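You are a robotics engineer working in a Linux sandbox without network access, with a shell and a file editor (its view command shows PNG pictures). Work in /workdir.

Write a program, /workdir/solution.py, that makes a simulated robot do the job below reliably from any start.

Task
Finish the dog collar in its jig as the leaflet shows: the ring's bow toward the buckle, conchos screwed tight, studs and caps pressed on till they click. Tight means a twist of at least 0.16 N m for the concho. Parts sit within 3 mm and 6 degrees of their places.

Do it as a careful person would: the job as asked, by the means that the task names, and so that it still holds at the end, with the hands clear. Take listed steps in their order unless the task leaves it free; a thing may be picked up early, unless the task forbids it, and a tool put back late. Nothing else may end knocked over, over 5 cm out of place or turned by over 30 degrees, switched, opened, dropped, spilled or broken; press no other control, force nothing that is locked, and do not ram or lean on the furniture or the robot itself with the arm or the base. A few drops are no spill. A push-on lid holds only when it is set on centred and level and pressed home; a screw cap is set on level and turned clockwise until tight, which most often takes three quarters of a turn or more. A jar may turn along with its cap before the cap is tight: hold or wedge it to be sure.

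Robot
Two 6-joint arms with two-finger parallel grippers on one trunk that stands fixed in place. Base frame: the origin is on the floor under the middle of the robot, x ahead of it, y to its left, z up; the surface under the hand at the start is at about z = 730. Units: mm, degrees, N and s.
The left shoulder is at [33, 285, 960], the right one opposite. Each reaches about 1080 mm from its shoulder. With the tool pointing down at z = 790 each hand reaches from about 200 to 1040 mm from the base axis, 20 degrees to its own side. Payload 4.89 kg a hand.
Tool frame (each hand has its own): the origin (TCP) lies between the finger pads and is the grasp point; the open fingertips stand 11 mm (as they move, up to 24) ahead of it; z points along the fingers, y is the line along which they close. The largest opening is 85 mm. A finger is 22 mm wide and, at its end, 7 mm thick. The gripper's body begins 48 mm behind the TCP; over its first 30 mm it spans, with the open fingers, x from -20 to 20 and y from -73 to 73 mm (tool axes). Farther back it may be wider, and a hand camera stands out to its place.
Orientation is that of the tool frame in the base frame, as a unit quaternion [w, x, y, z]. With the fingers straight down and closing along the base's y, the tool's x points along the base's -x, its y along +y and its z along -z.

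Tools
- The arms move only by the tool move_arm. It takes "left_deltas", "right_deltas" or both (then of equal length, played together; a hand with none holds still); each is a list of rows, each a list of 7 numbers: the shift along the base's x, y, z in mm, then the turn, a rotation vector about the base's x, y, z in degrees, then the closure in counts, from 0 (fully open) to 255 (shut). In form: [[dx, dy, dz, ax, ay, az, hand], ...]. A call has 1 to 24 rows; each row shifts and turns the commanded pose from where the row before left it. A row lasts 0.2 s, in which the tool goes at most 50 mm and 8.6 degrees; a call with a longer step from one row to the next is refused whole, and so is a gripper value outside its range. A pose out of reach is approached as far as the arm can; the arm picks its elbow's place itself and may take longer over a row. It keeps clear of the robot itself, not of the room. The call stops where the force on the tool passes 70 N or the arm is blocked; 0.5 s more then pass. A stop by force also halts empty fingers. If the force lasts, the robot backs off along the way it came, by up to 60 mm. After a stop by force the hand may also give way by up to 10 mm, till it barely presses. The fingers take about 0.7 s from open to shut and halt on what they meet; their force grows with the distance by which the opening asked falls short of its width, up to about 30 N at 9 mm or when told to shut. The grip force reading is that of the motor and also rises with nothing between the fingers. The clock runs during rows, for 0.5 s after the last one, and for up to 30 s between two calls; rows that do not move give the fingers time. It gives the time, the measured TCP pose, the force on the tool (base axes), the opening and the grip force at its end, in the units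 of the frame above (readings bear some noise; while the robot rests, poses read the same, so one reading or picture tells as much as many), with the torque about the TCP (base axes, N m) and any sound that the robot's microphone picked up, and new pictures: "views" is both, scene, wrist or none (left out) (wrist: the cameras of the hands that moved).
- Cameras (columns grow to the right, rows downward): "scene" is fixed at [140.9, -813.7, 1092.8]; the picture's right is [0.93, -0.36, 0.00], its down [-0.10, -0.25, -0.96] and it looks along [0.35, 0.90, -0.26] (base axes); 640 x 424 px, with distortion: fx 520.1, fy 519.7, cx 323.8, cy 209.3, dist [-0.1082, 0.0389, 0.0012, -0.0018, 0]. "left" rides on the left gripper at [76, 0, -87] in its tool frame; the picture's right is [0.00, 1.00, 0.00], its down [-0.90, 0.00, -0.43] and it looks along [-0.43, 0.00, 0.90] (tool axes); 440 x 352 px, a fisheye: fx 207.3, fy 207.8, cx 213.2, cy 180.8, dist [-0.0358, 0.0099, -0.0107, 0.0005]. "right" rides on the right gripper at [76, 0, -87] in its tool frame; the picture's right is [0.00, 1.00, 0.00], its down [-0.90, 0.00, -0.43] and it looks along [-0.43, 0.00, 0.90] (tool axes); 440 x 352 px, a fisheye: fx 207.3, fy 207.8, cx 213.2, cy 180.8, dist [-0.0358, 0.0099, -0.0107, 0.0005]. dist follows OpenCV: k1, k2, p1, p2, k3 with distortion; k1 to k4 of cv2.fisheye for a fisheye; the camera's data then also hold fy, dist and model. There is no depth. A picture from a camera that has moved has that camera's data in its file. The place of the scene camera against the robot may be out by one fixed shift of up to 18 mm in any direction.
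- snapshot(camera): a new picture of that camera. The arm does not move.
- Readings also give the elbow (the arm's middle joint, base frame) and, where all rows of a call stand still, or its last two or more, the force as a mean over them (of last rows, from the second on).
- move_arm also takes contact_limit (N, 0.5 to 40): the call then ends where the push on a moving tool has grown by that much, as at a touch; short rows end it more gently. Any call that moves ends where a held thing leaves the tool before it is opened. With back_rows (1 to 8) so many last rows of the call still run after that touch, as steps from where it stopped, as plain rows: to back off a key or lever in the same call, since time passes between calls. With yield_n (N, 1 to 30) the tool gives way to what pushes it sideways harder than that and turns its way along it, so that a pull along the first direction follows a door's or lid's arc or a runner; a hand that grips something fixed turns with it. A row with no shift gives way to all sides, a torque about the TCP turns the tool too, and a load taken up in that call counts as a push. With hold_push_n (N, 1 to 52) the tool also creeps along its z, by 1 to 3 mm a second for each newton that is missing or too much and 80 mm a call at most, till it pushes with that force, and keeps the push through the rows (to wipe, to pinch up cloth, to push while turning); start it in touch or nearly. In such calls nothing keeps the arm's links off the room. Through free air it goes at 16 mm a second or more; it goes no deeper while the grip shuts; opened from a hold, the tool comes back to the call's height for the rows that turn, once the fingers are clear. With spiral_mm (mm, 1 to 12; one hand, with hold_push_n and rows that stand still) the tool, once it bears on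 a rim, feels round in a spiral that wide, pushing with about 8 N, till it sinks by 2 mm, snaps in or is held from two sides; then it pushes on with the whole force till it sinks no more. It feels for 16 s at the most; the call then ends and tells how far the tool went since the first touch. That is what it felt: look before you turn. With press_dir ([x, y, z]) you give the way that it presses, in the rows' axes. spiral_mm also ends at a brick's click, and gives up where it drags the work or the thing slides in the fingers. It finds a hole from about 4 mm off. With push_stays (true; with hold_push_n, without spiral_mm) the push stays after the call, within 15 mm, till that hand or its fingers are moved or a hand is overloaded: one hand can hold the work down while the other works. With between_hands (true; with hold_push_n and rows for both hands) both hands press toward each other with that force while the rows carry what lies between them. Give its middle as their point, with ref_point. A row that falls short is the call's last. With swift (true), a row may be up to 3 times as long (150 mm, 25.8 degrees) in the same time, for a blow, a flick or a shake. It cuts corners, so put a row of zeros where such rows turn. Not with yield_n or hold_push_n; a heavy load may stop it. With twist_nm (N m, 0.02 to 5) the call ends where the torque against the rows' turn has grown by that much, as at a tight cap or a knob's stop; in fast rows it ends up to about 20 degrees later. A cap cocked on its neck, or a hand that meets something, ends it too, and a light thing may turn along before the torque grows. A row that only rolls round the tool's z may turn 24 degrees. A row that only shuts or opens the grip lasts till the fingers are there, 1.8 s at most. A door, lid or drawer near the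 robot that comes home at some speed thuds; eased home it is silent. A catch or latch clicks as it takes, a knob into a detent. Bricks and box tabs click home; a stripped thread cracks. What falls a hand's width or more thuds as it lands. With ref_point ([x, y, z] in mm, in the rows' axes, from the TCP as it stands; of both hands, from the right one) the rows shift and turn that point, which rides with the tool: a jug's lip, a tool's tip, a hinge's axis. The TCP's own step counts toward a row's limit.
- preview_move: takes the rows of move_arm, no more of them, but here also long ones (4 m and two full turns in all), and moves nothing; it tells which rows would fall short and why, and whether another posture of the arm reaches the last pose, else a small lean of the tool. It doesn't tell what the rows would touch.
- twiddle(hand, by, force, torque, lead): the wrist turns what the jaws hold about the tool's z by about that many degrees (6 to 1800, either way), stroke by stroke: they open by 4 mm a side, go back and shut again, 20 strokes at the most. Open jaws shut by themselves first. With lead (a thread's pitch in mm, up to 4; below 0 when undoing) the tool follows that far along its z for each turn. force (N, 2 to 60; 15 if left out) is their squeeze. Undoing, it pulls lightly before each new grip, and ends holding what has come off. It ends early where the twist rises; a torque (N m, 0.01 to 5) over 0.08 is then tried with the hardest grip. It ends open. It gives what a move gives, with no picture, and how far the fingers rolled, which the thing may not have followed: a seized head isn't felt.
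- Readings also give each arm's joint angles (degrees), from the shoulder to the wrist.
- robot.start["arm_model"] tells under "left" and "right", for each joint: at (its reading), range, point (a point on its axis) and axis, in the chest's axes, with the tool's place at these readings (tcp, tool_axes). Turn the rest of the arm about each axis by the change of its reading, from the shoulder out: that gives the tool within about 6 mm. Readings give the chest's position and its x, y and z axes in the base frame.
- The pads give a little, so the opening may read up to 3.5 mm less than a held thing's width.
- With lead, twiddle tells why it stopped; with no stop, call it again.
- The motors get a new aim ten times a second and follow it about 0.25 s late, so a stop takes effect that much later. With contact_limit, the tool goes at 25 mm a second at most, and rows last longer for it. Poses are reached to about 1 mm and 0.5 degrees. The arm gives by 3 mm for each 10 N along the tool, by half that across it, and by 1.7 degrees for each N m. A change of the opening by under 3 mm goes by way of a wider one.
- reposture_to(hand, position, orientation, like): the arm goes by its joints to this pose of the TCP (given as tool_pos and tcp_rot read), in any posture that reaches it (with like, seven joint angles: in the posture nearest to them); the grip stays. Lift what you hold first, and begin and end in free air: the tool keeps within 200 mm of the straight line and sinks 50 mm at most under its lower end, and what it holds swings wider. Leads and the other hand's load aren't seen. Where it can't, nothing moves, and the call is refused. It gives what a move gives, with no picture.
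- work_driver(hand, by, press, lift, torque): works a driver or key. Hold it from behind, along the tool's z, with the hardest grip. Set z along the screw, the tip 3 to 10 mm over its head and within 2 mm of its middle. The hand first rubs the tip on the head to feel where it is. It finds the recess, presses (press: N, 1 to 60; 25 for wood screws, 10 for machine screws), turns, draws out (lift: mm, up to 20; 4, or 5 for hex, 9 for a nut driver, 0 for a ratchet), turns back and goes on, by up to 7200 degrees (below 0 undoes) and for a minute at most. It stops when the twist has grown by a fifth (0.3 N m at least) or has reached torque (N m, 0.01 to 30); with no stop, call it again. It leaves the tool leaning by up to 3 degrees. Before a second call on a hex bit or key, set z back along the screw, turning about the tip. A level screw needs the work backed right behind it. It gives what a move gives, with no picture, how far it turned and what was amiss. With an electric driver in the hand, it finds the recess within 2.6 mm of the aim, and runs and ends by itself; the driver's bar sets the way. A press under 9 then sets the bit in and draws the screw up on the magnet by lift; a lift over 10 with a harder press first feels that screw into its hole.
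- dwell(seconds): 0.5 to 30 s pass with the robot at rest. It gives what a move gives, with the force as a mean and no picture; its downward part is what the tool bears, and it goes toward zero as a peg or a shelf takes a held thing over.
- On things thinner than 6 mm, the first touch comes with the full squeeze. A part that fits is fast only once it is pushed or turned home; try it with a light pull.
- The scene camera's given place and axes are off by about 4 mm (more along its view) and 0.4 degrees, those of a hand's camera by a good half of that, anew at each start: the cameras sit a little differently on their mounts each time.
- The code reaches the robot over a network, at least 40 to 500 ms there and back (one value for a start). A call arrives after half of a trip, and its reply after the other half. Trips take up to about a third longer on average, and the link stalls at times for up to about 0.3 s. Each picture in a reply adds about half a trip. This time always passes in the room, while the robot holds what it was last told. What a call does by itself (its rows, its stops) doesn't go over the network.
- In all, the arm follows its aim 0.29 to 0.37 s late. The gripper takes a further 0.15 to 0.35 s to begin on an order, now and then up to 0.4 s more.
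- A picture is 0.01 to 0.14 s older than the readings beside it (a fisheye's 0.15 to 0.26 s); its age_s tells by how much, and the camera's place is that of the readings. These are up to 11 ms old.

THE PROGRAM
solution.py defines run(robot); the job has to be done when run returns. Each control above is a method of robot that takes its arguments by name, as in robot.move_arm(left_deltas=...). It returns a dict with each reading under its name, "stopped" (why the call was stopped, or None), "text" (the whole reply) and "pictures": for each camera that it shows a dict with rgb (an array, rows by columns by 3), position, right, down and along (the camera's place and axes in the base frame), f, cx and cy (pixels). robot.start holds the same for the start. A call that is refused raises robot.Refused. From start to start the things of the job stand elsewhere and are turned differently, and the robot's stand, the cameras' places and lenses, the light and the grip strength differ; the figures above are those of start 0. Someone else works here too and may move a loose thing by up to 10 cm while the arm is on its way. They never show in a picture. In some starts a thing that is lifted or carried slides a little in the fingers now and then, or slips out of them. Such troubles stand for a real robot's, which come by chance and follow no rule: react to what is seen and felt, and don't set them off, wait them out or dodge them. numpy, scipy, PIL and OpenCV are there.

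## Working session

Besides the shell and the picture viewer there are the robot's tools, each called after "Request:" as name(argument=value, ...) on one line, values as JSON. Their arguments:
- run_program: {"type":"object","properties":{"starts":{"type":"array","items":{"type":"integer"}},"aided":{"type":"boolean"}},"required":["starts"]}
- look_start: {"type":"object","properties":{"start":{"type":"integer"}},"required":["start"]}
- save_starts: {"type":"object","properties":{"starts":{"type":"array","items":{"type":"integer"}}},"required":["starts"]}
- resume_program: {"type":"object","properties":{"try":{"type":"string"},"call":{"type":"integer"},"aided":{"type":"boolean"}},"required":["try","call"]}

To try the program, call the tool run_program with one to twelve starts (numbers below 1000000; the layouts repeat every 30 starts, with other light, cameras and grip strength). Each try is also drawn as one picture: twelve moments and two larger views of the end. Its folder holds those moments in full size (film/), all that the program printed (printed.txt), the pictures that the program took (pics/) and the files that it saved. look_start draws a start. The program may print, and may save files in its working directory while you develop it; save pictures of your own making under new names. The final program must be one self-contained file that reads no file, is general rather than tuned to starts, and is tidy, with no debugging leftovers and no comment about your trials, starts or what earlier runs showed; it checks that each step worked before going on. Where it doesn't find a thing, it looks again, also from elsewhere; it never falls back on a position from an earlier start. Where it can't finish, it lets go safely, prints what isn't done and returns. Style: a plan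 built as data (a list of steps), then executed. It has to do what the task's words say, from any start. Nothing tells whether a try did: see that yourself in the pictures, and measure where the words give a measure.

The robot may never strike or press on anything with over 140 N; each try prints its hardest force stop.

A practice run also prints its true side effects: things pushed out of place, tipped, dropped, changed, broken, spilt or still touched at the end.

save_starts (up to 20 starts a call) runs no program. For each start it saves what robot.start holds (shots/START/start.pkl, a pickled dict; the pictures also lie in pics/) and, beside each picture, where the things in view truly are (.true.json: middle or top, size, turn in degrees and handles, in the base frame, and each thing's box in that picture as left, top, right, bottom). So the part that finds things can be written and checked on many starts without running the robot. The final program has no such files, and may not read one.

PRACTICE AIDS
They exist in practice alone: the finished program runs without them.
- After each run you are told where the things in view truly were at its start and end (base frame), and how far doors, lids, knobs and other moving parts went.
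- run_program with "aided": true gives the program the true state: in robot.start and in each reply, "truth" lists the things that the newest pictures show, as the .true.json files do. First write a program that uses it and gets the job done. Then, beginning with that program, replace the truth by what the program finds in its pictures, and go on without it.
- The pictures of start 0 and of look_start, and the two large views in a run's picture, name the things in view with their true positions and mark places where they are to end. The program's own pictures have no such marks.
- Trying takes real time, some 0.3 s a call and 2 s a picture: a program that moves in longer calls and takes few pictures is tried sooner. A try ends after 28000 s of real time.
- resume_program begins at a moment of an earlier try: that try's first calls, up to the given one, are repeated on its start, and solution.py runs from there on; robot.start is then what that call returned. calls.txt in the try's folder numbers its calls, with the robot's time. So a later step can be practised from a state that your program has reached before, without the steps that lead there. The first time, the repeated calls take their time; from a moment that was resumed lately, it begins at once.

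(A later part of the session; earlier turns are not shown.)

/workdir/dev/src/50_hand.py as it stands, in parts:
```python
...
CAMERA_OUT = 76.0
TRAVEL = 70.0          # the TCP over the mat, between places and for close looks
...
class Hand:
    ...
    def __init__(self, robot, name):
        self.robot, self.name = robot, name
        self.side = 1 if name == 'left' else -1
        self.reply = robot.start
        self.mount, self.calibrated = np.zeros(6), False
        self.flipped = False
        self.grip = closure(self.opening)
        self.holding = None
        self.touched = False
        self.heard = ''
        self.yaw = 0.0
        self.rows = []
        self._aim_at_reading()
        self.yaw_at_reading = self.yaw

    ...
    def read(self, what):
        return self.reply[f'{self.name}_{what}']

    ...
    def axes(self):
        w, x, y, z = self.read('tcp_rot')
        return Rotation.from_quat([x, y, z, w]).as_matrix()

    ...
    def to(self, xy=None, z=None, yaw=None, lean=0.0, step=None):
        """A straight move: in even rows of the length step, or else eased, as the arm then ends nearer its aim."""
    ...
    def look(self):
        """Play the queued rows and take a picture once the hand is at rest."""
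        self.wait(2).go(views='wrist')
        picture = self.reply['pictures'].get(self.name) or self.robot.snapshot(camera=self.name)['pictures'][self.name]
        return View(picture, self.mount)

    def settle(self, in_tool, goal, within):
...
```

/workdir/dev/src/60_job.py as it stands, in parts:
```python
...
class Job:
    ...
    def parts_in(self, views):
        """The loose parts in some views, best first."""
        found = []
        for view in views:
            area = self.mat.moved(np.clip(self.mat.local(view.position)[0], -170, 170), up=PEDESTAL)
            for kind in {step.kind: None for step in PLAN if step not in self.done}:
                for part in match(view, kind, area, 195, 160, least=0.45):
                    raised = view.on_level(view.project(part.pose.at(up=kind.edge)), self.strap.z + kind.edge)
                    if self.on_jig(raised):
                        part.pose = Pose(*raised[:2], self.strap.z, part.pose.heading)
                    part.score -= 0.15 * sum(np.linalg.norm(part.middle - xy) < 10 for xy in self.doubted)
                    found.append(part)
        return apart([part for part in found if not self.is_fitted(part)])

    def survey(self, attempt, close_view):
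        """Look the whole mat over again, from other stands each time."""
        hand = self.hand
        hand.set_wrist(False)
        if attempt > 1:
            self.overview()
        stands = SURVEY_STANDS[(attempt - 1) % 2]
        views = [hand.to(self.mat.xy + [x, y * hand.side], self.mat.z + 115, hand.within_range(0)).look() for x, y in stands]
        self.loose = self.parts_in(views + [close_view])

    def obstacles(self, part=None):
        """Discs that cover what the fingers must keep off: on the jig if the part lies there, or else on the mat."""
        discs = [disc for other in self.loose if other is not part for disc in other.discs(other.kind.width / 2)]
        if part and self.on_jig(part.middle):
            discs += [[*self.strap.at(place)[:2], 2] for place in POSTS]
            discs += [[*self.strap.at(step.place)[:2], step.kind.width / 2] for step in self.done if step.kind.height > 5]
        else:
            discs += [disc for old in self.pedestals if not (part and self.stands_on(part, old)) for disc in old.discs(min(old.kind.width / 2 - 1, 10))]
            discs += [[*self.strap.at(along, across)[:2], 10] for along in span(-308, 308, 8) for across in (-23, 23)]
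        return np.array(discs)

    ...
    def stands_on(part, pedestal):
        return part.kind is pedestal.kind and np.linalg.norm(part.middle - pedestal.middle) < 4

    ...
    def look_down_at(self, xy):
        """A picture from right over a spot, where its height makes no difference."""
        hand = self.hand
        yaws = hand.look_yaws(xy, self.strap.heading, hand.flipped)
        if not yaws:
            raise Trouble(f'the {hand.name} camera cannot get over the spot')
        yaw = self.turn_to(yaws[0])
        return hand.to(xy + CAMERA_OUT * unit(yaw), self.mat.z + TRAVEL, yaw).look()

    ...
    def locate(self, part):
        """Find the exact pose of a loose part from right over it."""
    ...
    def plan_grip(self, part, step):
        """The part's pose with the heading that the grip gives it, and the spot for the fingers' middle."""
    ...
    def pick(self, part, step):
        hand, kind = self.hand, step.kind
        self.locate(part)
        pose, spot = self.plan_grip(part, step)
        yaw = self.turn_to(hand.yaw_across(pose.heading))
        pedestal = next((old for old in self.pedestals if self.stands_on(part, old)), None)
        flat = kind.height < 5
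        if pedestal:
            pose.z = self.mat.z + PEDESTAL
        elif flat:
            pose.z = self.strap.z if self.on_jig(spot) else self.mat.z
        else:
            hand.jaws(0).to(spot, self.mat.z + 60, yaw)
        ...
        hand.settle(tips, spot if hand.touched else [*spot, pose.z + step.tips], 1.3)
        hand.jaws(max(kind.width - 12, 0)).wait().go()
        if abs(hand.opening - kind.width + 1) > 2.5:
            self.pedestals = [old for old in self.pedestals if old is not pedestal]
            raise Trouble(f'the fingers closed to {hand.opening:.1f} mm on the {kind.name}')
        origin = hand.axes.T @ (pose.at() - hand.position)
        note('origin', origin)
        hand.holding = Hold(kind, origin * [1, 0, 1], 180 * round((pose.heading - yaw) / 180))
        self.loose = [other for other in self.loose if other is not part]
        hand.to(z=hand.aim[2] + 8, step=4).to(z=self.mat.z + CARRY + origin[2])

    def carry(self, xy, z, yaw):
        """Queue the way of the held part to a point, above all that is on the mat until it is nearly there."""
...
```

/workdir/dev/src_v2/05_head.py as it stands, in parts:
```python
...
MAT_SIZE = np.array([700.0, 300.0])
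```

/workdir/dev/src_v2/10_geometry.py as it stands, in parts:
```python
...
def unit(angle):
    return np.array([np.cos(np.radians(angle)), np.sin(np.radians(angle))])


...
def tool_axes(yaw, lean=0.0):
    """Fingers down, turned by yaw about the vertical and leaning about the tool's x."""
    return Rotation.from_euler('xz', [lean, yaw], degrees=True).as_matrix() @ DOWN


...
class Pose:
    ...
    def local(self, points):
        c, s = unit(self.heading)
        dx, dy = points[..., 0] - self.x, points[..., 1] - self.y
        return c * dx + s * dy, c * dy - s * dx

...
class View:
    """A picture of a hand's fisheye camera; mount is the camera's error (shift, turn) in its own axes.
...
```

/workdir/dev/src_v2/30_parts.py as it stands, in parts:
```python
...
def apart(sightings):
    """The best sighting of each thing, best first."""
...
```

```bash
cd /workdir; awk '/# STEP/{on=($0~"concho at .0 |concho at -100")} on' runs/022_start140/log.txt | grep -v "# parts" | sed -E "s/\{'stops so far.*//; s/stopped in row ([0-9]+) \(\w+ hand\): (.{0,25}).*/STOP\1 \2/; s/_run_module_as_main.|_run_code.|look_down_at.|\{'views': 'wrist'\}//g; s/,//g" | cut -c1-175
```

```text
  # STEP concho at +0 mm
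103 293.7 l locate_place/look n21  p[434.8 -129.4 815.8] e[-89.8 0.0 0.2] j6 -46 F[0.12 -0.18 0.01] T[-0.01 -0.03 0.0] w33.9   PIC28
  # fit_strap <436.47 -53.35 761.49 h90.0>
104 299.4 l locate/look n21  p[273.3 -48.4 814.5] e[90.2 0.2 -0.1] j6 140 F[-0.26 -0.22 0.13] T[0.0 -0.01 0.03] w33.9   PIC29
  # pinpoint <270.96 -123.80 752.69 h90.0>
105 304.1 l bring/pick/feel_down n19  p[270.5 -122.9 791.9] e[-90.0 -0.2 -0.0] j6 -34 F[-0.6 -0.5 -0.1] T[-0.01 -0.01 0.01] w35.7   
106 306.0 l bring/pick/feel_down n6 {'contact_limit': 4} p[270.8 -122.2 777.5] e[-90.0 -0.2 -0.0] j6 -34 F[0.4 -0.4 0.8] T[0.02 0.01 0.04] w35.7   
107 307.1 l bring/pick/settle n2  p[271.6 -124.3 776.5] e[-90.0 -0.2 -0.0] j6 -34 F[0.5 0.1 0.2] T[-0.01 0.0 -0.04] w35.7   
108 308.2 l bring/pick/settle n2  p[270.4 -124.3 777.3] e[-90.0 -0.2 -0.0] j6 -34 F[0.2 -0.4 -0.3] T[-0.02 0.02 -0.01] w35.7   
109 309.4 l bring/pick n1  p[270.5 -124.3 777.3] e[-90.0 -0.2 -0.0] j6 -34 F[-0.11 0.0 0.11] T[0.01 -0.03 0.03] w24.7   
  # origin [0.50 0.39 24.61]
110 313.0 l bring/set_on/settle n18  p[427.9 -57.1 803.0] e[-90.0 0.2 -0.0] j6 -50 F[0.4 0.2 0.1] T[0.02 0.02 -0.04] w14.2 STOP15 the held thing left the t
  # TROUBLE the concho slipped out of the fingers
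111 314.9 l take_up_again/clear_hand n4  p[429.0 -57.3 813.9] e[-90.0 0.1 -0.1] j6 -51 F[-0.9 0.1 0.2] T[0.02 0.0 0.01] w24.0   
112 317.2 l take_up_again/look n8  p[436.0 -128.7 815.3] e[-90.0 0.2 -0.0] j6 -46 F[-0.32 0.21 0.19] T[-0.03 -0.03 0.0] w24.0   PIC30
113 320.6 l take_up_again/survey/look n13  p[390.8 95.4 861.5] e[0.1 -0.1 0.0] j6 28 F[-0.16 0.06 0.01] T[0.01 0.03 0.03] w24.0   PIC31
114 324.2 l take_up_again/survey/look n14  p[389.7 -205.2 860.2] e[0.1 0.0 -0.0] j6 51 F[-0.16 -0.2 0.16] T[-0.04 0.04 0.01] w24.0   PIC32
115 328.1 l locate_place/look n14  p[436.8 -129.3 814.8] e[-90.0 0.1 -0.1] j6 -46 F[0.02 0.15 0.1] T[0.02 0.0 0.0] w24.0   PIC33
  # fit_strap <436.44 -53.73 761.49 h89.8>
116 331.4 l locate/look n9  p[354.6 -168.5 813.9] e[-90.0 0.1 -0.1] j6 -38 F[-0.01 -0.27 0.12] T[0.01 0.0 0.02] w24.0   PIC34
  # pinpoint <356.79 -89.03 752.69 h90.0>
117 333.8 l bring/pick/feel_down n8  p[357.0 -89.5 803.9] e[-90.0 0.1 -0.1] j6 -43 F[0.6 0.3 -0.1] T[0.0 0.04 0.0] w0.2   
118 337.7 l bring/pick/feel_down n22 {'contact_limit': 3} p[356.7 -89.1 779.7] e[-90.0 0.1 -0.1] j6 -43 F[-0.3 -0.2 -0.1] T[-0.03 0.0 -0.02] w0.2 STOP16 the force on the tool 
  # felt 0.26
119 340.2 l bring/pick/feel_down n9  p[356.4 -89.9 784.5] e[-90.0 0.0 -0.2] j6 -43 F[0.0 1.0 0.8] T[0.04 -0.01 -0.01] w35.9   
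120 342.1 l bring/pick/feel_down n6 {'contact_limit': 4} p[357.2 -88.9 770.2] e[-90.0 0.0 -0.2] j6 -44 F[-0.5 0.1 0.8] T[-0.03 0.01 -0.01] w35.9   
121 343.6 l take_up_again/bring/pick n1  p[357.2 -88.9 770.4] e[-90.0 0.0 -0.2] j6 -44 F[-0.14 -0.14 0.14] T[-0.02 0.01 -0.01] w24.6   
  # origin [-0.06 -0.41 25.45]
122 347.5 l bring/set_on/settle n16  p[437.2 -53.6 798.0] e[-90.0 0.0 -0.2] j6 -51 F[-1.0 0.4 -1.6] T[-0.01 -0.01 0.0] w24.6   
123 348.6 l bring/set_on/settle n2  p[437.2 -53.7 798.0] e[-90.0 0.0 -0.2] j6 -51 F[-1.1 -0.2 0.1] T[0.0 -0.01 -0.01] w24.6   
124 349.7 l bring/set_on/settle n2  p[435.2 -53.4 798.0] e[-90.0 0.0 -0.2] j6 -51 F[-0.1 0.3 0.3] T[0.0 0.02 -0.01] w24.6   
125 350.8 l bring/set_on/settle n2  p[436.2 -54.6 797.9] e[-90.0 0.0 -0.2] j6 -51 F[-0.1 -0.2 -1.4] T[0.02 0.04 0.02] w24.6   
126 352.6 l bring/set_on/feel_down n9 {'contact_limit': 5} p[435.6 -54.0 792.9] e[-90.0 0.0 -0.2] j6 -51 F[-0.7 0.4 -0.3] T[0.0 0.0 0.03] w24.6 STOP7 the force on the tool cha
  # lowered 5.96 [-0.41 0.84]
  # pushed 5.96
127 354.4 l bring/set_on/feel_down n9 {'contact_limit': 11} p[435.6 -54.0 792.9] e[-90.0 0.0 -0.2] j6 -51 F[-1.0 0.5 0.7] T[0.0 0.03 0.01] w24.6 STOP6 the force on the tool ch
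128 358.3 l screw_tight/grip_concho/settle n15  p[435.9 -54.5 789.8] e[126.1 0.2 -0.1] j6 165 F[0.2 -0.6 0.8] T[0.0 0.03 0.0] w34.9   
129 359.6 l screw_tight/grip_concho n1  p[435.9 -54.5 789.9] e[126.1 0.3 0.0] j6 165 F[0.28 0.0 -0.05] T[0.0 0.03 0.0] w25.0   
130 363.1 l screw_tight n14 {'twist_nm': 0.15} p[436.3 -54.4 789.3] e[161.0 0.2 -0.1] j6 -160 F[0.5 0.6 0.4] T[0.05 -0.02 0.03] w25.0   
131 367.6 l screw_tight/grip_concho/settle n17  p[435.0 -53.8 789.8] e[126.5 -0.2 0.2] j6 165 F[0.3 0.2 0.2] T[0.01 -0.01 0.0] w34.6   
132 368.9 l screw_tight/grip_concho n1  p[435.0 -53.9 789.9] e[126.4 -0.2 0.2] j6 165 F[0.16 0.04 0.09] T[-0.01 0.01 0.02] w24.7   
133 372.6 l screw_tight n14 {'twist_nm': 0.15} p[435.0 -54.8 790.1] e[161.4 0.2 0.0] j6 -160 F[-2.1 -0.1 -0.8] T[-0.04 0.09 0.01] w24.7   
134 377.1 l screw_tight/grip_concho/settle n17  p[434.5 -54.0 790.7] e[126.3 0.1 0.1] j6 165 F[-0.1 0.2 -0.4] T[0.02 -0.03 0.0] w35.2   
135 378.1 l screw_tight/grip_concho/settle n2  p[436.5 -54.2 789.6] e[126.3 0.1 0.1] j6 165 F[-0.4 0.6 -0.1] T[0.03 0.01 -0.03] w35.2   
136 379.6 l screw_tight/grip_concho n1  p[436.1 -54.4 789.7] e[126.3 0.2 0.1] j6 165 F[-1.31 -0.71 0.29] T[-0.01 0.06 -0.03] w24.4   
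137 383.1 l screw_tight n14 {'twist_nm': 0.15} p[436.4 -54.4 789.2] e[161.5 0.1 -0.1] j6 -160 F[-0.7 -0.9 0.2] T[0.0 0.0 0.0] w24.4   
138 387.6 l screw_tight/grip_concho/settle n17  p[436.0 -54.4 790.9] e[126.1 0.2 0.1] j6 165 F[-0.2 -0.1 -0.1] T[-0.01 -0.01 0.0] w35.2   
139 388.9 l screw_tight/grip_concho n1  p[435.7 -54.4 791.0] e[126.3 0.3 0.0] j6 165 F[-0.36 0.11 -0.21] T[-0.01 0.02 0.02] w25.1   
140 390.9 l screw_tight n14 {'twist_nm': 0.15} p[435.9 -54.2 790.7] e[23.5 0.0 0.2] j6 62 F[-0.3 1.0 0.9] T[0.01 0.04 -0.14] w25.1 STOP7 the torque grew by the am
141 395.2 l screw_tight n15 {'twist_nm': 0.33} p[435.0 -54.6 790.7] e[3.3 -0.2 0.2] j6 42 F[0.2 1.5 -0.4] T[0.04 0.0 -0.14] w25.1 STOP8 the torque grew by the am
142 399.9 l screw_tight n12 {'twist_nm': 0.46} p[434.9 -55.7 790.6] e[-32.4 -0.1 0.1] j6 7 F[0.2 1.4 0.6] T[0.01 -0.01 0.13] w25.7   
  # STEP concho at -100 mm
143 402.0 l bring/take_over/park n5  p[435.1 -54.6 815.2] e[-32.4 -0.1 0.1] j6 6 F[-0.5 0.2 0.0] T[0.01 0.02 0.0] w34.4   
144 407.5 l bring/take_over/park n24  p[449.9 478.5 1100.1] e[-32.4 0.1 -0.1] j6 -61 F[-0.1 0.1 0.0] T[0.0 -0.02 -0.02] w34.4   
145 412.4 r take_over/calibrate/look n21  p[389.2 -204.2 860.6] e[0.0 0.0 -0.0] j6 13 F[-0.13 -0.07 -0.25] T[-0.02 0.0 0.0] w85.1   PIC35
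146 416.0 r take_over/calibrate/look n14  p[390.2 95.2 860.8] e[0.0 0.0 -0.0] j6 45 F[-0.18 -0.01 -0.17] T[0.01 -0.01 -0.01] w85.1   PIC36
147 420.3 r take_over/calibrate/look n17  p[335.4 -83.2 834.6] e[-90.0 0.1 -0.1] j6 123 F[-0.11 0.02 -0.26] T[0.0 0.01 -0.01] w85.1   PIC37
148 424.7 r take_over/calibrate/look n18  p[334.2 3.6 834.5] e[89.9 -25.0 -0.2] j6 -42 F[-0.09 0.12 0.29] T[0.0 0.01 -0.01] w85.1   PIC38
149 427.0 r take_over/calibrate/look n8  p[334.9 3.9 834.1] e[89.9 24.8 0.0] j6 -58 F[-0.46 -0.03 0.04] T[0.02 0.0 0.0] w85.1   PIC39
150 429.4 r take_over/calibrate/look n8  p[333.3 -54.7 814.9] e[89.9 0.1 0.1] j6 -54 F[0.15 -0.1 0.13] T[-0.02 0.05 0.01] w85.1   PIC40
  # calibrate [[-0.34 1.88 -0.04 -0.05 -0.03 0.03] 744.15 0.15]
151 433.9 r locate_place/look n9  p[435.7 -77.1 815.0] e[89.9 0.1 0.1] j6 -63 F[-0.01 0.03 -0.07] T[-0.01 0.02 0.01] w85.1   PIC41
  # fit_strap <434.61 -55.92 761.49 h90.0>
152 437.8 r locate/look n11  p[269.6 -116.8 814.8] e[89.9 0.1 0.1] j6 -56 F[-0.23 -0.15 -0.13] T[0.0 0.01 0.0] w85.1   PIC42
  # pinpoint <269.22 -194.55 752.69 h90.0>
153 440.6 r bring/pick/feel_down n10  p[269.0 -193.7 791.5] e[90.0 0.2 -0.0] j6 -68 F[0.3 -0.3 0.3] T[-0.01 -0.02 0.0] w35.8   
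154 442.5 r bring/pick/feel_down n6 {'contact_limit': 4} p[270.6 -192.9 777.7] e[90.0 0.2 -0.0] j6 -68 F[-0.7 -0.6 0.2] T[0.0 -0.01 -0.04] w35.8   
155 443.6 r bring/pick/settle n2  p[269.4 -194.0 777.7] e[90.0 0.2 -0.0] j6 -69 F[-0.5 -0.3 0.6] T[0.02 0.03 -0.01] w36.2   
156 444.9 r bring/pick n1  p[269.5 -194.0 777.7] e[90.0 0.2 -0.0] j6 -69 F[0.35 -0.09 0.1] T[0.02 -0.01 0.03] w24.9   
  # origin [0.55 0.21 25.01]
157 449.0 r bring/set_on/settle n17  p[434.8 -155.9 797.1] e[90.0 -0.2 -0.1] j6 -72 F[-0.6 -0.3 -1.1] T[-0.06 -0.02 -0.04] w24.9   
158 451.0 r bring/set_on/feel_down n9 {'contact_limit': 5} p[434.5 -155.8 791.5] e[90.0 -0.1 -0.1] j6 -72 F[1.4 0.5 -0.5] T[0.01 -0.03 0.03] w24.9 STOP7 the force on the tool 
  # lowered 5.00 [-0.47 0.07]
159 454.3 r screw_tight/grip_concho/settle n8  p[434.6 -156.6 789.6] e[-176.8 0.0 0.1] j6 -165 F[0.5 0.7 0.3] T[0.0 -0.01 0.02] w35.3   
160 455.8 r screw_tight/grip_concho n1  p[434.6 -156.5 789.6] e[-176.8 0.0 0.1] j6 -165 F[-0.04 -0.04 0.2] T[0.03 0.0 -0.01] w26.4   
161 459.4 r screw_tight n14 {'twist_nm': 0.15} p[434.4 -155.6 789.2] e[-141.6 -0.1 0.1] j6 160 F[0.1 -0.9 -0.2] T[0.02 -0.11 0.02] w26.4   
162 464.1 r screw_tight/grip_concho/settle n17  p[434.1 -156.4 790.2] e[-176.9 -0.0 -0.2] j6 -165 F[-0.7 0.4 0.1] T[-0.02 0.0 -0.01] w34.6   
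163 465.6 r screw_tight/grip_concho n1  p[434.1 -156.3 790.3] e[-177.0 -0.0 -0.1] j6 -165 F[0.02 0.04 0.21] T[-0.01 -0.01 -0.02] w25.8   
164 469.1 r screw_tight n14 {'twist_nm': 0.15} p[434.3 -156.4 790.5] e[-141.6 0.2 -0.2] j6 160 F[0.0 -0.5 0.1] T[-0.09 0.0 -0.01] w25.8   
165 473.8 r screw_tight/grip_concho/settle n17  p[435.3 -156.8 790.3] e[-177.0 0.1 -0.1] j6 -165 F[0.2 -0.6 0.0] T[-0.01 0.01 -0.02] w34.8   
166 475.1 r screw_tight/grip_concho n1  p[435.3 -157.6 790.7] e[-177.0 0.1 -0.1] j6 -165 F[-0.06 0.2 0.08] T[0.02 -0.01 0.02] w26.1   
167 478.6 r screw_tight n14 {'twist_nm': 0.15} p[434.9 -156.4 789.9] e[-141.7 0.1 -0.1] j6 160 F[0.4 -0.4 -0.8] T[0.0 0.02 0.03] w26.1   
168 482.9 r screw_tight/grip_concho/settle n17  p[433.9 -155.3 790.2] e[-176.9 0.1 -0.2] j6 -165 F[0.7 -0.7 1.0] T[-0.01 0.0 -0.01] w34.8   
169 484.0 r screw_tight/grip_concho/settle n2  p[434.8 -156.6 790.3] e[-177.0 0.1 -0.2] j6 -165 F[0.2 0.0 0.1] T[0.0 -0.02 0.0] w34.8   
170 485.3 r screw_tight/grip_concho n1  p[434.8 -156.5 790.4] e[-177.0 0.1 -0.2] j6 -165 F[0.07 0.37 0.12] T[0.05 0.0 -0.03] w25.7   
171 487.1 r screw_tight n14 {'twist_nm': 0.15} p[435.1 -157.6 790.3] e[79.9 0.1 0.2] j6 -62 F[0.6 -0.3 -0.1] T[0.02 -0.01 -0.09] w25.4 STOP7 the torque grew by the am
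172 492.8 r screw_tight n15 {'twist_nm': 0.28} p[435.2 -157.5 790.2] e[43.8 -0.2 0.2] j6 -26 F[0.6 0.6 -0.2] T[0.01 -0.01 -0.18] w24.8 STOP13 the torque grew by the am
173 497.9 r screw_tight n12 {'twist_nm': 0.5} p[435.9 -158.0 790.2] e[8.7 -0.1 0.1] j6 9 F[0.3 0.2 -0.1] T[0.01 -0.01 0.19] w25.9   
```

```bash
cd /workdir; awk '/# STEP/{on=($0~"cone at -164")} on' runs/022_start140/log.txt | sed -E "s/\{'stops so far.*//; s/stopped in row ([0-9]+) \(\w+ hand\): (.{0,25}).*/STOP\1 \2/; s/_run_module_as_main.|_run_code.|look_down_at.|\{'views': 'wrist'\}//g; s/,//g; s/ F\[.*T\[[^]]*\]//" | cut -c1-900 | head -22; grep -m1 "# parts" runs/022_start140/log.txt | tr '>' '\n' | grep cone | tr '\n' ' '; for s in 129 130 137 146 152 165 173; do grep -h "calibrate \[" runs/022_start$s/log.txt | tr '\n' ' '; echo; done
```

```text
  # STEP cone at -164 mm
199 567.7 r locate_place/look n12  p[435.1 -147.5 815.4] e[90.3 -0.0 -0.2] j6 -71 w21.5   PIC49
  # fit_strap <433.36 -58.97 761.49 h90.2>
200 571.8 r locate/look n12  p[521.3 49.6 815.7] e[90.8 0.1 0.1] j6 -57 w21.5   PIC50
  # TROUBLE the cone is not where it was seen
201 573.2 r take_up_again/clear_hand n1  p[521.3 49.6 815.8] e[90.8 0.1 0.1] j6 -57 w30.8   
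202 576.3 r take_up_again/look n12  p[432.7 -147.3 814.2] e[90.8 -0.1 -0.1] j6 -72 w30.8   PIC51
203 579.6 r take_up_again/survey/look n13  p[391.9 -203.9 860.0] e[0.7 -0.1 0.1] j6 13 w30.8   PIC52
204 583.2 r take_up_again/survey/look n14  p[388.8 93.7 859.5] e[0.7 -0.1 0.1] j6 44 w30.8   PIC53
  # parts 9 [stone<269.00 -265.82 752.69 h90.0> 0.99 stone<339.00 -264.82 752.69 h90.0> 0.99 stone<339.00 -335.82 752.69 h90.0> 0.97 stone<269.00 -335.82 752.69 h90.0> 0.96 cone<339.00 84.78 752.69 h90.0> 0.77 cone<271.00 85.78 752.69 h90.0> 0.58 cone<424.60 126.11 761.49 h90.0> 0.51 cone<271.00 17.78 752.69 h90.0> 0.48 cone<429.53 -236.34 761.49 h90.0> 0.47]
205 587.8 r locate_place/look n18  p[433.6 -147.2 815.8] e[90.8 0.2 0.1] j6 -72 w30.8   PIC54
  # fit_strap <434.18 -58.79 761.49 h90.0>
206 592.3 r locate/look n15  p[339.0 161.6 815.4] e[90.8 0.1 -0.1] j6 -38 w30.8   PIC55
  # pinpoint <339.53 85.25 752.69 h90.0>
207 595.0 r bring/pick/feel_down n9  p[339.8 83.9 794.8] e[90.8 0.1 -0.1] j6 -43 w23.6   
208 597.1 r bring/pick/feel_down n7 {'contact_limit': 4} p[340.3 85.3 779.6] e[90.8 0.1 -0.1] j6 -43 w23.6   
209 598.4 r take_up_again/bring/pick n1  p[340.3 85.2 779.6] e[90.8 0.1 -0.1] j6 -43 w12.5   
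  # origin [-0.10 0.73 26.91]
210 603.5 r bring/set_on/settle n22  p[433.8 -222.4 794.1] e[90.8 0.1 -0.1] j6 -81 w12.5   
211 605.9 r bring/set_on/feel_down n8 {'contact_limit': 5} p[434.9 -223.1 787.7] e[90.8 0.1 -0.1] j6 -81 w12.5 STOP8 the force on the tool cha
  # lowered -0.70 [-0.25 -0.69]
 0.96 cone<341.00 17.10 752.69 h90.0  0.96 cone<271.00 16.10 752.69 h90.0  0.89 cone<272.00 87.10 752.69 h90.0  0.83 cone<341.00 86.10 752.69 h90.0  0.80 cone<511.00 237.10 752.69 h90.0  0.61 cone<511.00 -61.60 752.69 h90.0  0.55 cone<445.74 -111.03 761.49 h90.0  0.52 cone<445.73 4.53 761.49 h90.0  0.52 cone<513.00 -343.60 752.69 h90.0  0.51 cone<444.78 188.62 761.49 h90.0  0.51 cone<512.00 -44.90 752.69 h90.0   # calibrate [[0.99 -1.00 0.48 -0.23 0.15 -0.02] 744.89 0.14]   # calibrate [[-1.08 -0.10 -1.43 0.07 0.01 -0.01] 744.61 0.11] 
  # calibrate [[-1.37 0.23 -1.09 0.19 0.14 0.05] 744.97 0.13] 
  # calibrate [[5.41 2.35 3.00 -0.06 0.02 0.02] 744.97 0.12] 
  # calibrate [[0.23 0.71 -0.32 0.14 0.22 0.06] 744.66 0.14] 
  # calibrate [[0.43 -0.31 -1.65 0.16 0.50 -0.17] 744.69 0.13]   # calibrate [[2.87 -0.60 -0.45 -0.44 -0.03 0.02] 744.33 0.11] 
  # calibrate [[0.36 -0.47 -1.68 0.10 0.12 0.07] 744.67 0.11]   # calibrate [[-0.71 2.16 -2.85 0.26 0.24 0.21] 744.55 0.12] 
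  # calibrate [[0.44 -0.40 -2.29 -0.19 0.14 -0.10] 744.96 0.14] 
```

```bash
cd /workdir/dev; python3 - <<'E'
def sub(f,a,b):
    s=open(f).read(); assert s.count(a)==1,(f,a,s.count(a)); open(f,'w').write(s.replace(a,b))
H='src/50_hand.py'; J='src/60_job.py'
sub(H,'''        self.mount, self.calibrated = np.zeros(6), False
''','''        self.mount, self.calibrated = np.zeros(6), False
        self.camera = np.array([CAMERA_OUT, 0, 0])
''')
sub(H,'''        return View(picture, self.mount)
''','''        view = View(picture, self.mount)
        self.camera = self.axes.T @ (view.position - self.position)
        return view
''')
sub(J,'''hand.to(xy + CAMERA_OUT * unit(yaw), self.mat.z + TRAVEL, yaw).look()''','''hand.to(xy - (tool_axes(yaw) @ hand.camera)[:2], self.mat.z + TRAVEL, yaw).look()''')
sub(J,'''                    part.score -= 0.15 * sum(np.linalg.norm(part.middle - xy) < 10 for xy in self.doubted)
''','''                    at_edge = np.any(np.abs(self.mat.local(part.middle)) > MAT_SIZE / 2 - 18)
                    part.score -= 0.15 * (at_edge + sum(np.linalg.norm(part.middle - xy) < 10 for xy in self.doubted))
''')
sub(J,'''        self.loose = self.parts_in(views + [close_view])
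''','''        untouched = [part for part in self.loose if any(self.stands_on(part, old) for old in self.pedestals)]
        self.loose = apart(self.parts_in(views + [close_view]) + untouched)
''')
sub(J,'''        self.locate(part)
        pose, spot = self.plan_grip(part, step)
''','''        self.loose = [other for other in self.loose if other is not part]
        self.locate(part)
        pose, spot = self.plan_grip(part, step)
''')
sub(J,'''        self.loose = [other for other in self.loose if other is not part]
        hand.to(z=hand.aim[2] + 8''','''        hand.to(z=hand.aim[2] + 8''')
sub(J,"for other in self.loose if other is not part for disc in other.discs","for other in self.loose for disc in other.discs")
E
./build.sh; cat fk.py | head -60
```

```text
1188 ../solution.py
import pickle, numpy as np
from scipy.spatial.transform import Rotation as R
from scipy.optimize import least_squares
M=pickle.load(open('/workdir/shots/0/start.pkl','rb'))['arm_model']
def fk(h,q):
    m=M[h]; p=np.array(m['tcp']); A=np.array(m['tool_axes']).T
    for i in range(6,-1,-1):
        if i==2: continue
        r=R.from_rotvec(np.array(m['axis'][i])*(q[i]-m['at'][i]),degrees=True).as_matrix()
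        p=r@(p-m['point'][i])+m['point'][i]; A=r@A
    return p+[0,0,960],A
DOWN=np.diag([-1.,1,-1])
def ik(h,p,yaw,like):
    T=R.from_euler('z',yaw,degrees=True).as_matrix()@DOWN
    def f(q):
        a,A=fk(h,q); return np.r_[a-p,200*R.from_matrix(A@T.T).as_rotvec(),q[2]]
    return least_squares(f,np.array(like,float)).x
PL=[-17,0,0,130,125,90,-107]; FL=[-17,18,0,104,-58,-90,73]
def path(h,a,b,p0,p1):
    P=np.array([fk(h,a+(b-a)*t)[0] for t in np.linspace(0,1,41)])
    d=np.array(p1,float)-p0; t=np.clip((P-p0)@d/max(d@d,1e-9),0,1)
    return np.linalg.norm(P-(p0+t[:,None]*d),axis=1).max(), min(p0[2],p1[2])-P[:,2].min(), P
if __name__=='__main__':
    np.set_printoptions(precision=0,suppress=True)
    for h,s in(('left',1),('right',-1)):
        p=np.array([440,400*s,920.]); a=ik(h,p,-90*s,PL); b=ik(h,p,-90*s,FL); print(a,b)
        d,sink,P=path(h,a,b,p,p); print(d,sink); print(P[::5])
```

Request:
run_program(starts=[137,187,199,201,214,225,238,249])

```text
start 137: the program ran to its end; ended at 778 s after 241 calls; force stops 0; side effects: none; picture: runs/023_start137/film.png
truly, at the start (base frame, mm): dee ring middle [340.0, 331.0, 755.0], turned -90.0 degrees; ring keeper middle [270.0, 326.0, 757.0], turned -90.0 degrees; leather rosette middle [340.0, 46.0, 754.0], turned -90.0 degrees; leather rosette middle [340.0, -24.0, 754.0], turned -90.0 degrees; leather rosette middle [340.0, -94.0, 754.0], turned -90.0 degrees; rivet cap middle [340.0, 256.0, 757.0], turned -90.0 degrees; rivet cap middle [270.0, 256.0, 757.0], turned -90.0 degrees; cone stud middle [340.0, 186.0, 759.0], turned -90.0 degrees; cone stud middle [270.0, 186.0, 759.0], turned -90.0 degrees; cone stud middle [340.0, 116.0, 759.0], turned -90.0 degrees; cone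 stud middle [270.0, 116.0, 759.0], turned -90.0 degrees; concho middle [270.0, 46.0, 758.0], turned -90.0 degrees; concho middle [270.0, -24.0, 758.0], turned -90.0 degrees; concho middle [270.0, -94.0, 758.0], turned -90.0 degrees; turquoise stud middle [340.0, -164.0, 758.0], turned -90.0 degrees; turquoise stud middle [270.0, -164.0, 758.0], turned -90.0 degrees
truly, at the end (base frame, mm): dee ring middle [438.0, 274.0, 764.0], turned -91.0 degrees; ring keeper middle [436.0, 257.0, 765.0], turned -91.0 degrees; leather rosette middle [436.0, 147.0, 763.0], turned -92.0 degrees; leather rosette middle [435.0, 47.0, 763.0], turned -90.0 degrees; leather rosette middle [436.0, -53.0, 763.0], turned -89.0 degrees; rivet cap middle [436.0, 273.0, 769.0], turned -91.0 degrees; rivet cap middle [436.0, 242.0, 769.0], turned -90.0 degrees; cone stud middle [436.0, 211.0, 768.0], turned -90.0 degrees; cone stud middle [435.0, 83.0, 768.0], turned -90.0 degrees; cone stud middle [435.0, -117.0, 768.0], turned -90.0 degrees; cone stud middle [435.0, 11.0, 768.0], turned -90.0 degrees; concho middle [435.0, 147.0, 770.0], turned -104.0 degrees; concho middle [435.0, 47.0, 770.0], turned -120.0 degrees; concho middle [435.0, -53.0, 770.0], turned -104.0 degrees; turquoise stud middle [435.0, 183.0, 767.0], turned -90.0 degrees; turquoise stud middle [435.0, 111.0, 767.0], turned -90.0 degrees
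The collar is finished.

start 187: the program ran to its end; ended at 674 s after 223 calls; force stops 0; side effects: none; picture: runs/023_start187/film.png
truly, at the start (base frame, mm): dee ring middle [340.0, 331.0, 755.0], turned -90.0 degrees; ring keeper middle [270.0, 326.0, 757.0], turned -90.0 degrees; leather rosette middle [340.0, 46.0, 754.0], turned -90.0 degrees; leather rosette middle [340.0, -24.0, 754.0], turned -90.0 degrees; leather rosette middle [340.0, -94.0, 754.0], turned -90.0 degrees; rivet cap middle [340.0, 256.0, 757.0], turned -90.0 degrees; rivet cap middle [270.0, 256.0, 757.0], turned -90.0 degrees; cone stud middle [340.0, 186.0, 759.0], turned -90.0 degrees; cone stud middle [270.0, 186.0, 759.0], turned -90.0 degrees; cone stud middle [340.0, 116.0, 759.0], turned -90.0 degrees; cone stud middle [270.0, 116.0, 759.0], turned -90.0 degrees; concho middle [270.0, 46.0, 758.0], turned -90.0 degrees; concho middle [270.0, -24.0, 758.0], turned -90.0 degrees; concho middle [270.0, -94.0, 758.0], turned -90.0 degrees; turquoise stud middle [340.0, -164.0, 758.0], turned -90.0 degrees; turquoise stud middle [270.0, -164.0, 758.0], turned -90.0 degrees
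truly, at the end (base frame, mm): dee ring middle [433.0, 271.0, 764.0], turned -90.0 degrees; ring keeper middle [435.0, 255.0, 765.0], turned -90.0 degrees; leather rosette middle [435.0, 145.0, 763.0], turned -90.0 degrees; leather rosette middle [435.0, 45.0, 763.0], turned -89.0 degrees; leather rosette middle [435.0, -55.0, 763.0], turned -90.0 degrees; rivet cap middle [435.0, 240.0, 769.0], turned -90.0 degrees; rivet cap middle [435.0, 271.0, 769.0], turned -90.0 degrees; cone stud middle [435.0, 209.0, 768.0], turned -90.0 degrees; cone stud middle [435.0, 81.0, 768.0], turned -90.0 degrees; cone stud middle [435.0, 9.0, 768.0], turned -90.0 degrees; cone stud middle [435.0, -119.0, 768.0], turned -90.0 degrees; concho middle [435.0, 145.0, 770.0], turned -118.0 degrees; concho middle [435.0, 45.0, 770.0], turned -119.0 degrees; concho middle [435.0, -55.0, 770.0], turned -120.0 degrees; turquoise stud middle [435.0, 181.0, 767.0], turned -90.0 degrees; turquoise stud middle [435.0, 109.0, 767.0], turned -90.0 degrees
The collar is finished.

start 199: the program ran to its end; ended at 637 s after 213 calls; force stops 0; side effects: none; picture: runs/023_start199/film.png
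truly, at the start (base frame, mm): dee ring middle [390.0, 331.0, 755.0], turned -90.0 degrees; ring keeper middle [320.0, 326.0, 757.0], turned -90.0 degrees; leather rosette middle [390.0, 46.0, 754.0], turned -90.0 degrees; leather rosette middle [390.0, -24.0, 754.0], turned -90.0 degrees; leather rosette middle [390.0, -94.0, 754.0], turned -90.0 degrees; rivet cap middle [390.0, 256.0, 757.0], turned -90.0 degrees; rivet cap middle [320.0, 256.0, 757.0], turned -90.0 degrees; cone stud middle [390.0, 186.0, 759.0], turned -90.0 degrees; cone stud middle [320.0, 186.0, 759.0], turned -90.0 degrees; cone stud middle [390.0, 116.0, 759.0], turned -90.0 degrees; cone stud middle [320.0, 116.0, 759.0], turned -90.0 degrees; concho middle [320.0, 46.0, 758.0], turned -90.0 degrees; concho middle [320.0, -24.0, 758.0], turned -90.0 degrees; concho middle [320.0, -94.0, 758.0], turned -90.0 degrees; turquoise stud middle [390.0, -164.0, 758.0], turned -90.0 degrees; turquoise stud middle [320.0, -164.0, 758.0], turned -90.0 degrees
truly, at the end (base frame, mm): dee ring middle [487.0, 272.0, 764.0], turned -92.0 degrees; ring keeper middle [485.0, 255.0, 765.0], turned -90.0 degrees; leather rosette middle [485.0, 146.0, 763.0], turned -91.0 degrees; leather rosette middle [485.0, 45.0, 763.0], turned -91.0 degrees; leather rosette middle [485.0, -54.0, 763.0], turned -89.0 degrees; rivet cap middle [486.0, 271.0, 769.0], turned -90.0 degrees; rivet cap middle [486.0, 240.0, 769.0], turned -90.0 degrees; cone stud middle [486.0, 81.0, 768.0], turned -90.0 degrees; cone stud middle [486.0, 209.0, 768.0], turned -90.0 degrees; cone stud middle [486.0, 9.0, 768.0], turned -90.0 degrees; cone stud middle [486.0, -119.0, 768.0], turned -90.0 degrees; concho middle [486.0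, 145.0, 770.0], turned -112.0 degrees; concho middle [486.0, 45.0, 770.0], turned -112.0 degrees; concho middle [486.0, -55.0, 770.0], turned -112.0 degrees; turquoise stud middle [486.0, 181.0, 767.0], turned -90.0 degrees; turquoise stud middle [486.0, 109.0, 767.0], turned -90.0 degrees
The collar is finished.

start 201: the program ran to its end; ended at 823 s after 320 calls; force stops 0; side effects: none; picture: runs/023_start201/film.png
truly, at the start (base frame, mm): dee ring middle [440.0, 381.0, 755.0], turned -90.0 degrees; ring keeper middle [370.0, 376.0, 757.0], turned -90.0 degrees; leather rosette middle [440.0, 96.0, 754.0], turned -90.0 degrees; leather rosette middle [440.0, 26.0, 754.0], turned -90.0 degrees; leather rosette middle [440.0, -44.0, 754.0], turned -90.0 degrees; rivet cap middle [440.0, 306.0, 757.0], turned -90.0 degrees; rivet cap middle [370.0, 306.0, 757.0], turned -90.0 degrees; cone stud middle [440.0, 236.0, 759.0], turned -90.0 degrees; cone stud middle [370.0, 236.0, 759.0], turned -90.0 degrees; cone stud middle [440.0, 166.0, 759.0], turned -90.0 degrees; cone stud middle [370.0, 166.0, 759.0], turned -90.0 degrees; concho middle [370.0, 96.0, 758.0], turned -90.0 degrees; concho middle [370.0, 26.0, 758.0], turned -90.0 degrees; concho middle [370.0, -44.0, 758.0], turned -90.0 degrees; turquoise stud middle [440.0, -114.0, 758.0], turned -90.0 degrees; turquoise stud middle [370.0, -114.0, 758.0], turned -90.0 degrees
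truly, at the end (base frame, mm): dee ring middle [536.0, 321.0, 764.0], turned -91.0 degrees; ring keeper middle [536.0, 306.0, 765.0], turned -90.0 degrees; leather rosette middle [535.0, 197.0, 763.0], turned -90.0 degrees; leather rosette middle [535.0, 97.0, 763.0], turned -89.0 degrees; leather rosette middle [536.0, -3.0, 763.0], turned -90.0 degrees; rivet cap middle [536.0, 322.0, 769.0], turned 33.0 degrees; rivet cap middle [536.0, 291.0, 769.0], turned -90.0 degrees; cone stud middle [535.0, 133.0, 768.0], turned -90.0 degrees; cone stud middle [536.0, 261.0, 768.0], turned -90.0 degrees; cone stud middle [535.0, 61.0, 768.0], turned -90.0 degrees; cone stud middle [535.0, -67.0, 768.0], turned -90.0 degrees; concho middle [535.0, 197.0, 770.0], turned -115.0 degrees; concho middle [535.0, 97.0, 770.0], turned -119.0 degrees; concho middle [535.0, -3.0, 770.0], turned -115.0 degrees; turquoise stud middle [536.0, 233.0, 767.0], turned -90.0 degrees; turquoise stud middle [535.0, 161.0, 767.0], turned -90.0 degrees
rivet cap at +225.5 mm: the left arm did not get there: stopped in row 1 (left hand): the held thing left the tool; the commanded pose is now the measured one
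rivet cap at +225.5 mm: the rivet cap at +225.5 mm does not go over its post
rivet cap at +225.5 mm: the rivet cap at +225.5 mm does not click
The collar is finished.

start 214: the program ran to its end; ended at 685 s after 228 calls; force stops 0; side effects: none; picture: runs/023_start214/film.png
truly, at the start (base frame, mm): dee ring middle [340.0, 281.0, 755.0], turned -90.0 degrees; ring keeper middle [270.0, 276.0, 757.0], turned -90.0 degrees; leather rosette middle [340.0, -4.0, 754.0], turned -90.0 degrees; leather rosette middle [340.0, -74.0, 754.0], turned -90.0 degrees; leather rosette middle [340.0, -144.0, 754.0], turned -90.0 degrees; rivet cap middle [340.0, 206.0, 757.0], turned -90.0 degrees; rivet cap middle [270.0, 206.0, 757.0], turned -90.0 degrees; cone stud middle [340.0, 136.0, 759.0], turned -90.0 degrees; cone stud middle [270.0, 136.0, 759.0], turned -90.0 degrees; cone stud middle [340.0, 66.0, 759.0], turned -90.0 degrees; cone stud middle [270.0, 66.0, 759.0], turned -90.0 degrees; concho middle [270.0, -4.0, 758.0], turned -90.0 degrees; concho middle [270.0, -74.0, 758.0], turned -90.0 degrees; concho middle [270.0, -144.0, 758.0], turned -90.0 degrees; turquoise stud middle [340.0, -214.0, 758.0], turned -90.0 degrees; turquoise stud middle [270.0, -214.0, 758.0], turned -90.0 degrees
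truly, at the end (base frame, mm): dee ring middle [436.0, 222.0, 764.0], turned -92.0 degrees; ring keeper middle [436.0, 205.0, 765.0], turned -90.0 degrees; leather rosette middle [435.0, 95.0, 763.0], turned -89.0 degrees; leather rosette middle [435.0, -5.0, 763.0], turned -90.0 degrees; leather rosette middle [436.0, -105.0, 763.0], turned -90.0 degrees; rivet cap middle [435.0, 189.0, 769.0], turned -90.0 degrees; rivet cap middle [435.0, 220.0, 769.0], turned -90.0 degrees; cone stud middle [435.0, 159.0, 768.0], turned -89.0 degrees; cone stud middle [435.0, 31.0, 768.0], turned -90.0 degrees; cone stud middle [435.0, -169.0, 768.0], turned -90.0 degrees; cone stud middle [435.0, -41.0, 768.0], turned -90.0 degrees; concho middle [435.0, 95.0, 770.0], turned -120.0 degrees; concho middle [435.0, -5.0, 770.0], turned -120.0 degrees; concho middle [435.0, -105.0, 770.0], turned -116.0 degrees; turquoise stud middle [435.0, 131.0, 767.0], turned -89.0 degrees; turquoise stud middle [435.0, -69.0, 767.0], turned -90.0 degrees
The collar is finished.

start 225: the program ran to its end; ended at 845 s after 260 calls; force stops 0; side effects: none; picture: runs/023_start225/film.png
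truly, at the start (base frame, mm): dee ring middle [390.0, 281.0, 755.0], turned -90.0 degrees; ring keeper middle [320.0, 276.0, 757.0], turned -90.0 degrees; leather rosette middle [390.0, -4.0, 754.0], turned -90.0 degrees; leather rosette middle [390.0, -74.0, 754.0], turned -90.0 degrees; leather rosette middle [390.0, -144.0, 754.0], turned -90.0 degrees; rivet cap middle [390.0, 206.0, 757.0], turned -90.0 degrees; rivet cap middle [320.0, 206.0, 757.0], turned -90.0 degrees; cone stud middle [390.0, 136.0, 759.0], turned -90.0 degrees; cone stud middle [320.0, 136.0, 759.0], turned -90.0 degrees; cone stud middle [390.0, 66.0, 759.0], turned -90.0 degrees; cone stud middle [320.0, 66.0, 759.0], turned -90.0 degrees; concho middle [320.0, -4.0, 758.0], turned -90.0 degrees; concho middle [320.0, -74.0, 758.0], turned -90.0 degrees; concho middle [320.0, -144.0, 758.0], turned -90.0 degrees; turquoise stud middle [390.0, -214.0, 758.0], turned -90.0 degrees; turquoise stud middle [320.0, -214.0, 758.0], turned -90.0 degrees
truly, at the end (base frame, mm): dee ring middle [485.0, 219.0, 764.0], turned -91.0 degrees; ring keeper middle [486.0, 203.0, 765.0], turned -91.0 degrees; leather rosette middle [486.0, 92.0, 763.0], turned -91.0 degrees; leather rosette middle [486.0, -7.0, 763.0], turned -90.0 degrees; leather rosette middle [485.0, -107.0, 763.0], turned -91.0 degrees; rivet cap middle [485.0, 187.0, 769.0], turned -90.0 degrees; rivet cap middle [485.0, 218.0, 769.0], turned -90.0 degrees; cone stud middle [485.0, 29.0, 768.0], turned -90.0 degrees; cone stud middle [485.0, 157.0, 768.0], turned -91.0 degrees; cone stud middle [485.0, -43.0, 768.0], turned -90.0 degrees; cone stud middle [485.0, -171.0, 768.0], turned -90.0 degrees; concho middle [485.0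, 93.0, 770.0], turned -99.0 degrees; concho middle [485.0, -7.0, 770.0], turned -99.0 degrees; concho middle [485.0, -107.0, 770.0], turned -100.0 degrees; turquoise stud middle [485.0, 57.0, 767.0], turned -90.0 degrees; turquoise stud middle [485.0, 129.0, 767.0], turned 151.0 degrees
stone at +136 mm: the stone slipped out of the fingers
The collar is finished.

start 238: the program ran to its end; ended at 715 s after 236 calls; force stops 0; side effects: none; picture: runs/023_start238/film.png
truly, at the start (base frame, mm): dee ring middle [340.0, 281.0, 755.0], turned -90.0 degrees; ring keeper middle [270.0, 276.0, 757.0], turned -90.0 degrees; leather rosette middle [340.0, -4.0, 754.0], turned -90.0 degrees; leather rosette middle [340.0, -74.0, 754.0], turned -90.0 degrees; leather rosette middle [340.0, -144.0, 754.0], turned -90.0 degrees; rivet cap middle [340.0, 206.0, 757.0], turned -90.0 degrees; rivet cap middle [270.0, 206.0, 757.0], turned -90.0 degrees; cone stud middle [340.0, 136.0, 759.0], turned -90.0 degrees; cone stud middle [270.0, 136.0, 759.0], turned -90.0 degrees; cone stud middle [340.0, 66.0, 759.0], turned -90.0 degrees; cone stud middle [270.0, 66.0, 759.0], turned -90.0 degrees; concho middle [270.0, -4.0, 758.0], turned -90.0 degrees; concho middle [270.0, -74.0, 758.0], turned -90.0 degrees; concho middle [270.0, -144.0, 758.0], turned -90.0 degrees; turquoise stud middle [340.0, -214.0, 758.0], turned -90.0 degrees; turquoise stud middle [270.0, -214.0, 758.0], turned -90.0 degrees
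truly, at the end (base frame, mm): dee ring middle [434.0, 222.0, 764.0], turned -92.0 degrees; ring keeper middle [435.0, 207.0, 765.0], turned -90.0 degrees; leather rosette middle [435.0, 96.0, 763.0], turned -90.0 degrees; leather rosette middle [434.0, -3.0, 763.0], turned -90.0 degrees; leather rosette middle [435.0, -104.0, 763.0], turned -90.0 degrees; rivet cap middle [435.0, 191.0, 769.0], turned -90.0 degrees; rivet cap middle [435.0, 222.0, 769.0], turned -90.0 degrees; cone stud middle [435.0, 161.0, 768.0], turned -90.0 degrees; cone stud middle [435.0, 33.0, 768.0], turned -90.0 degrees; cone stud middle [435.0, -39.0, 768.0], turned -91.0 degrees; cone stud middle [435.0, -167.0, 768.0], turned -90.0 degrees; concho middle [435.0, 97.0, 770.0], turned -105.0 degrees; concho middle [435.0, -3.0, 770.0], turned -104.0 degrees; concho middle [435.0, -103.0, 770.0], turned -104.0 degrees; turquoise stud middle [435.0, 133.0, 767.0], turned -90.0 degrees; turquoise stud middle [435.0, -67.0, 767.0], turned -90.0 degrees
The collar is finished.

start 249: the program ran to its end; ended at 674 s after 237 calls; force stops 0; side effects: none; picture: runs/023_start249/film.png
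truly, at the start (base frame, mm): dee ring middle [390.0, 181.0, 755.0], turned -90.0 degrees; ring keeper middle [320.0, 176.0, 757.0], turned -90.0 degrees; leather rosette middle [390.0, -104.0, 754.0], turned -90.0 degrees; leather rosette middle [390.0, -174.0, 754.0], turned -90.0 degrees; leather rosette middle [390.0, -244.0, 754.0], turned -90.0 degrees; rivet cap middle [390.0, 106.0, 757.0], turned -90.0 degrees; rivet cap middle [320.0, 106.0, 757.0], turned -90.0 degrees; cone stud middle [390.0, 36.0, 759.0], turned -90.0 degrees; cone stud middle [320.0, 36.0, 759.0], turned -90.0 degrees; cone stud middle [390.0, -34.0, 759.0], turned -90.0 degrees; cone stud middle [320.0, -34.0, 759.0], turned -90.0 degrees; concho middle [320.0, -104.0, 758.0], turned -90.0 degrees; concho middle [320.0, -174.0, 758.0], turned -90.0 degrees; concho middle [320.0, -244.0, 758.0], turned -90.0 degrees; turquoise stud middle [390.0, -314.0, 758.0], turned -90.0 degrees; turquoise stud middle [320.0, -314.0, 758.0], turned -90.0 degrees
truly, at the end (base frame, mm): dee ring middle [485.0, 121.0, 764.0], turned -92.0 degrees; ring keeper middle [485.0, 105.0, 765.0], turned -90.0 degrees; leather rosette middle [485.0, -6.0, 763.0], turned -89.0 degrees; leather rosette middle [484.0, -106.0, 763.0], turned -90.0 degrees; leather rosette middle [485.0, -205.0, 763.0], turned -91.0 degrees; rivet cap middle [485.0, 89.0, 769.0], turned -90.0 degrees; rivet cap middle [485.0, 120.0, 769.0], turned -90.0 degrees; cone stud middle [485.0, -69.0, 768.0], turned -90.0 degrees; cone stud middle [485.0, 59.0, 768.0], turned -90.0 degrees; cone stud middle [485.0, -141.0, 768.0], turned -90.0 degrees; cone stud middle [485.0, -269.0, 768.0], turned -90.0 degrees; concho middle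 [485.0, -5.0, 770.0], turned -107.0 degrees; concho middle [485.0, -105.0, 770.0], turned -109.0 degrees; concho middle [485.0, -205.0, 770.0], turned -108.0 degrees; turquoise stud middle [485.0, 31.0, 767.0], turned -90.0 degrees; turquoise stud middle [485.0, -41.0, 767.0], turned -90.0 degrees
The collar is finished.
```

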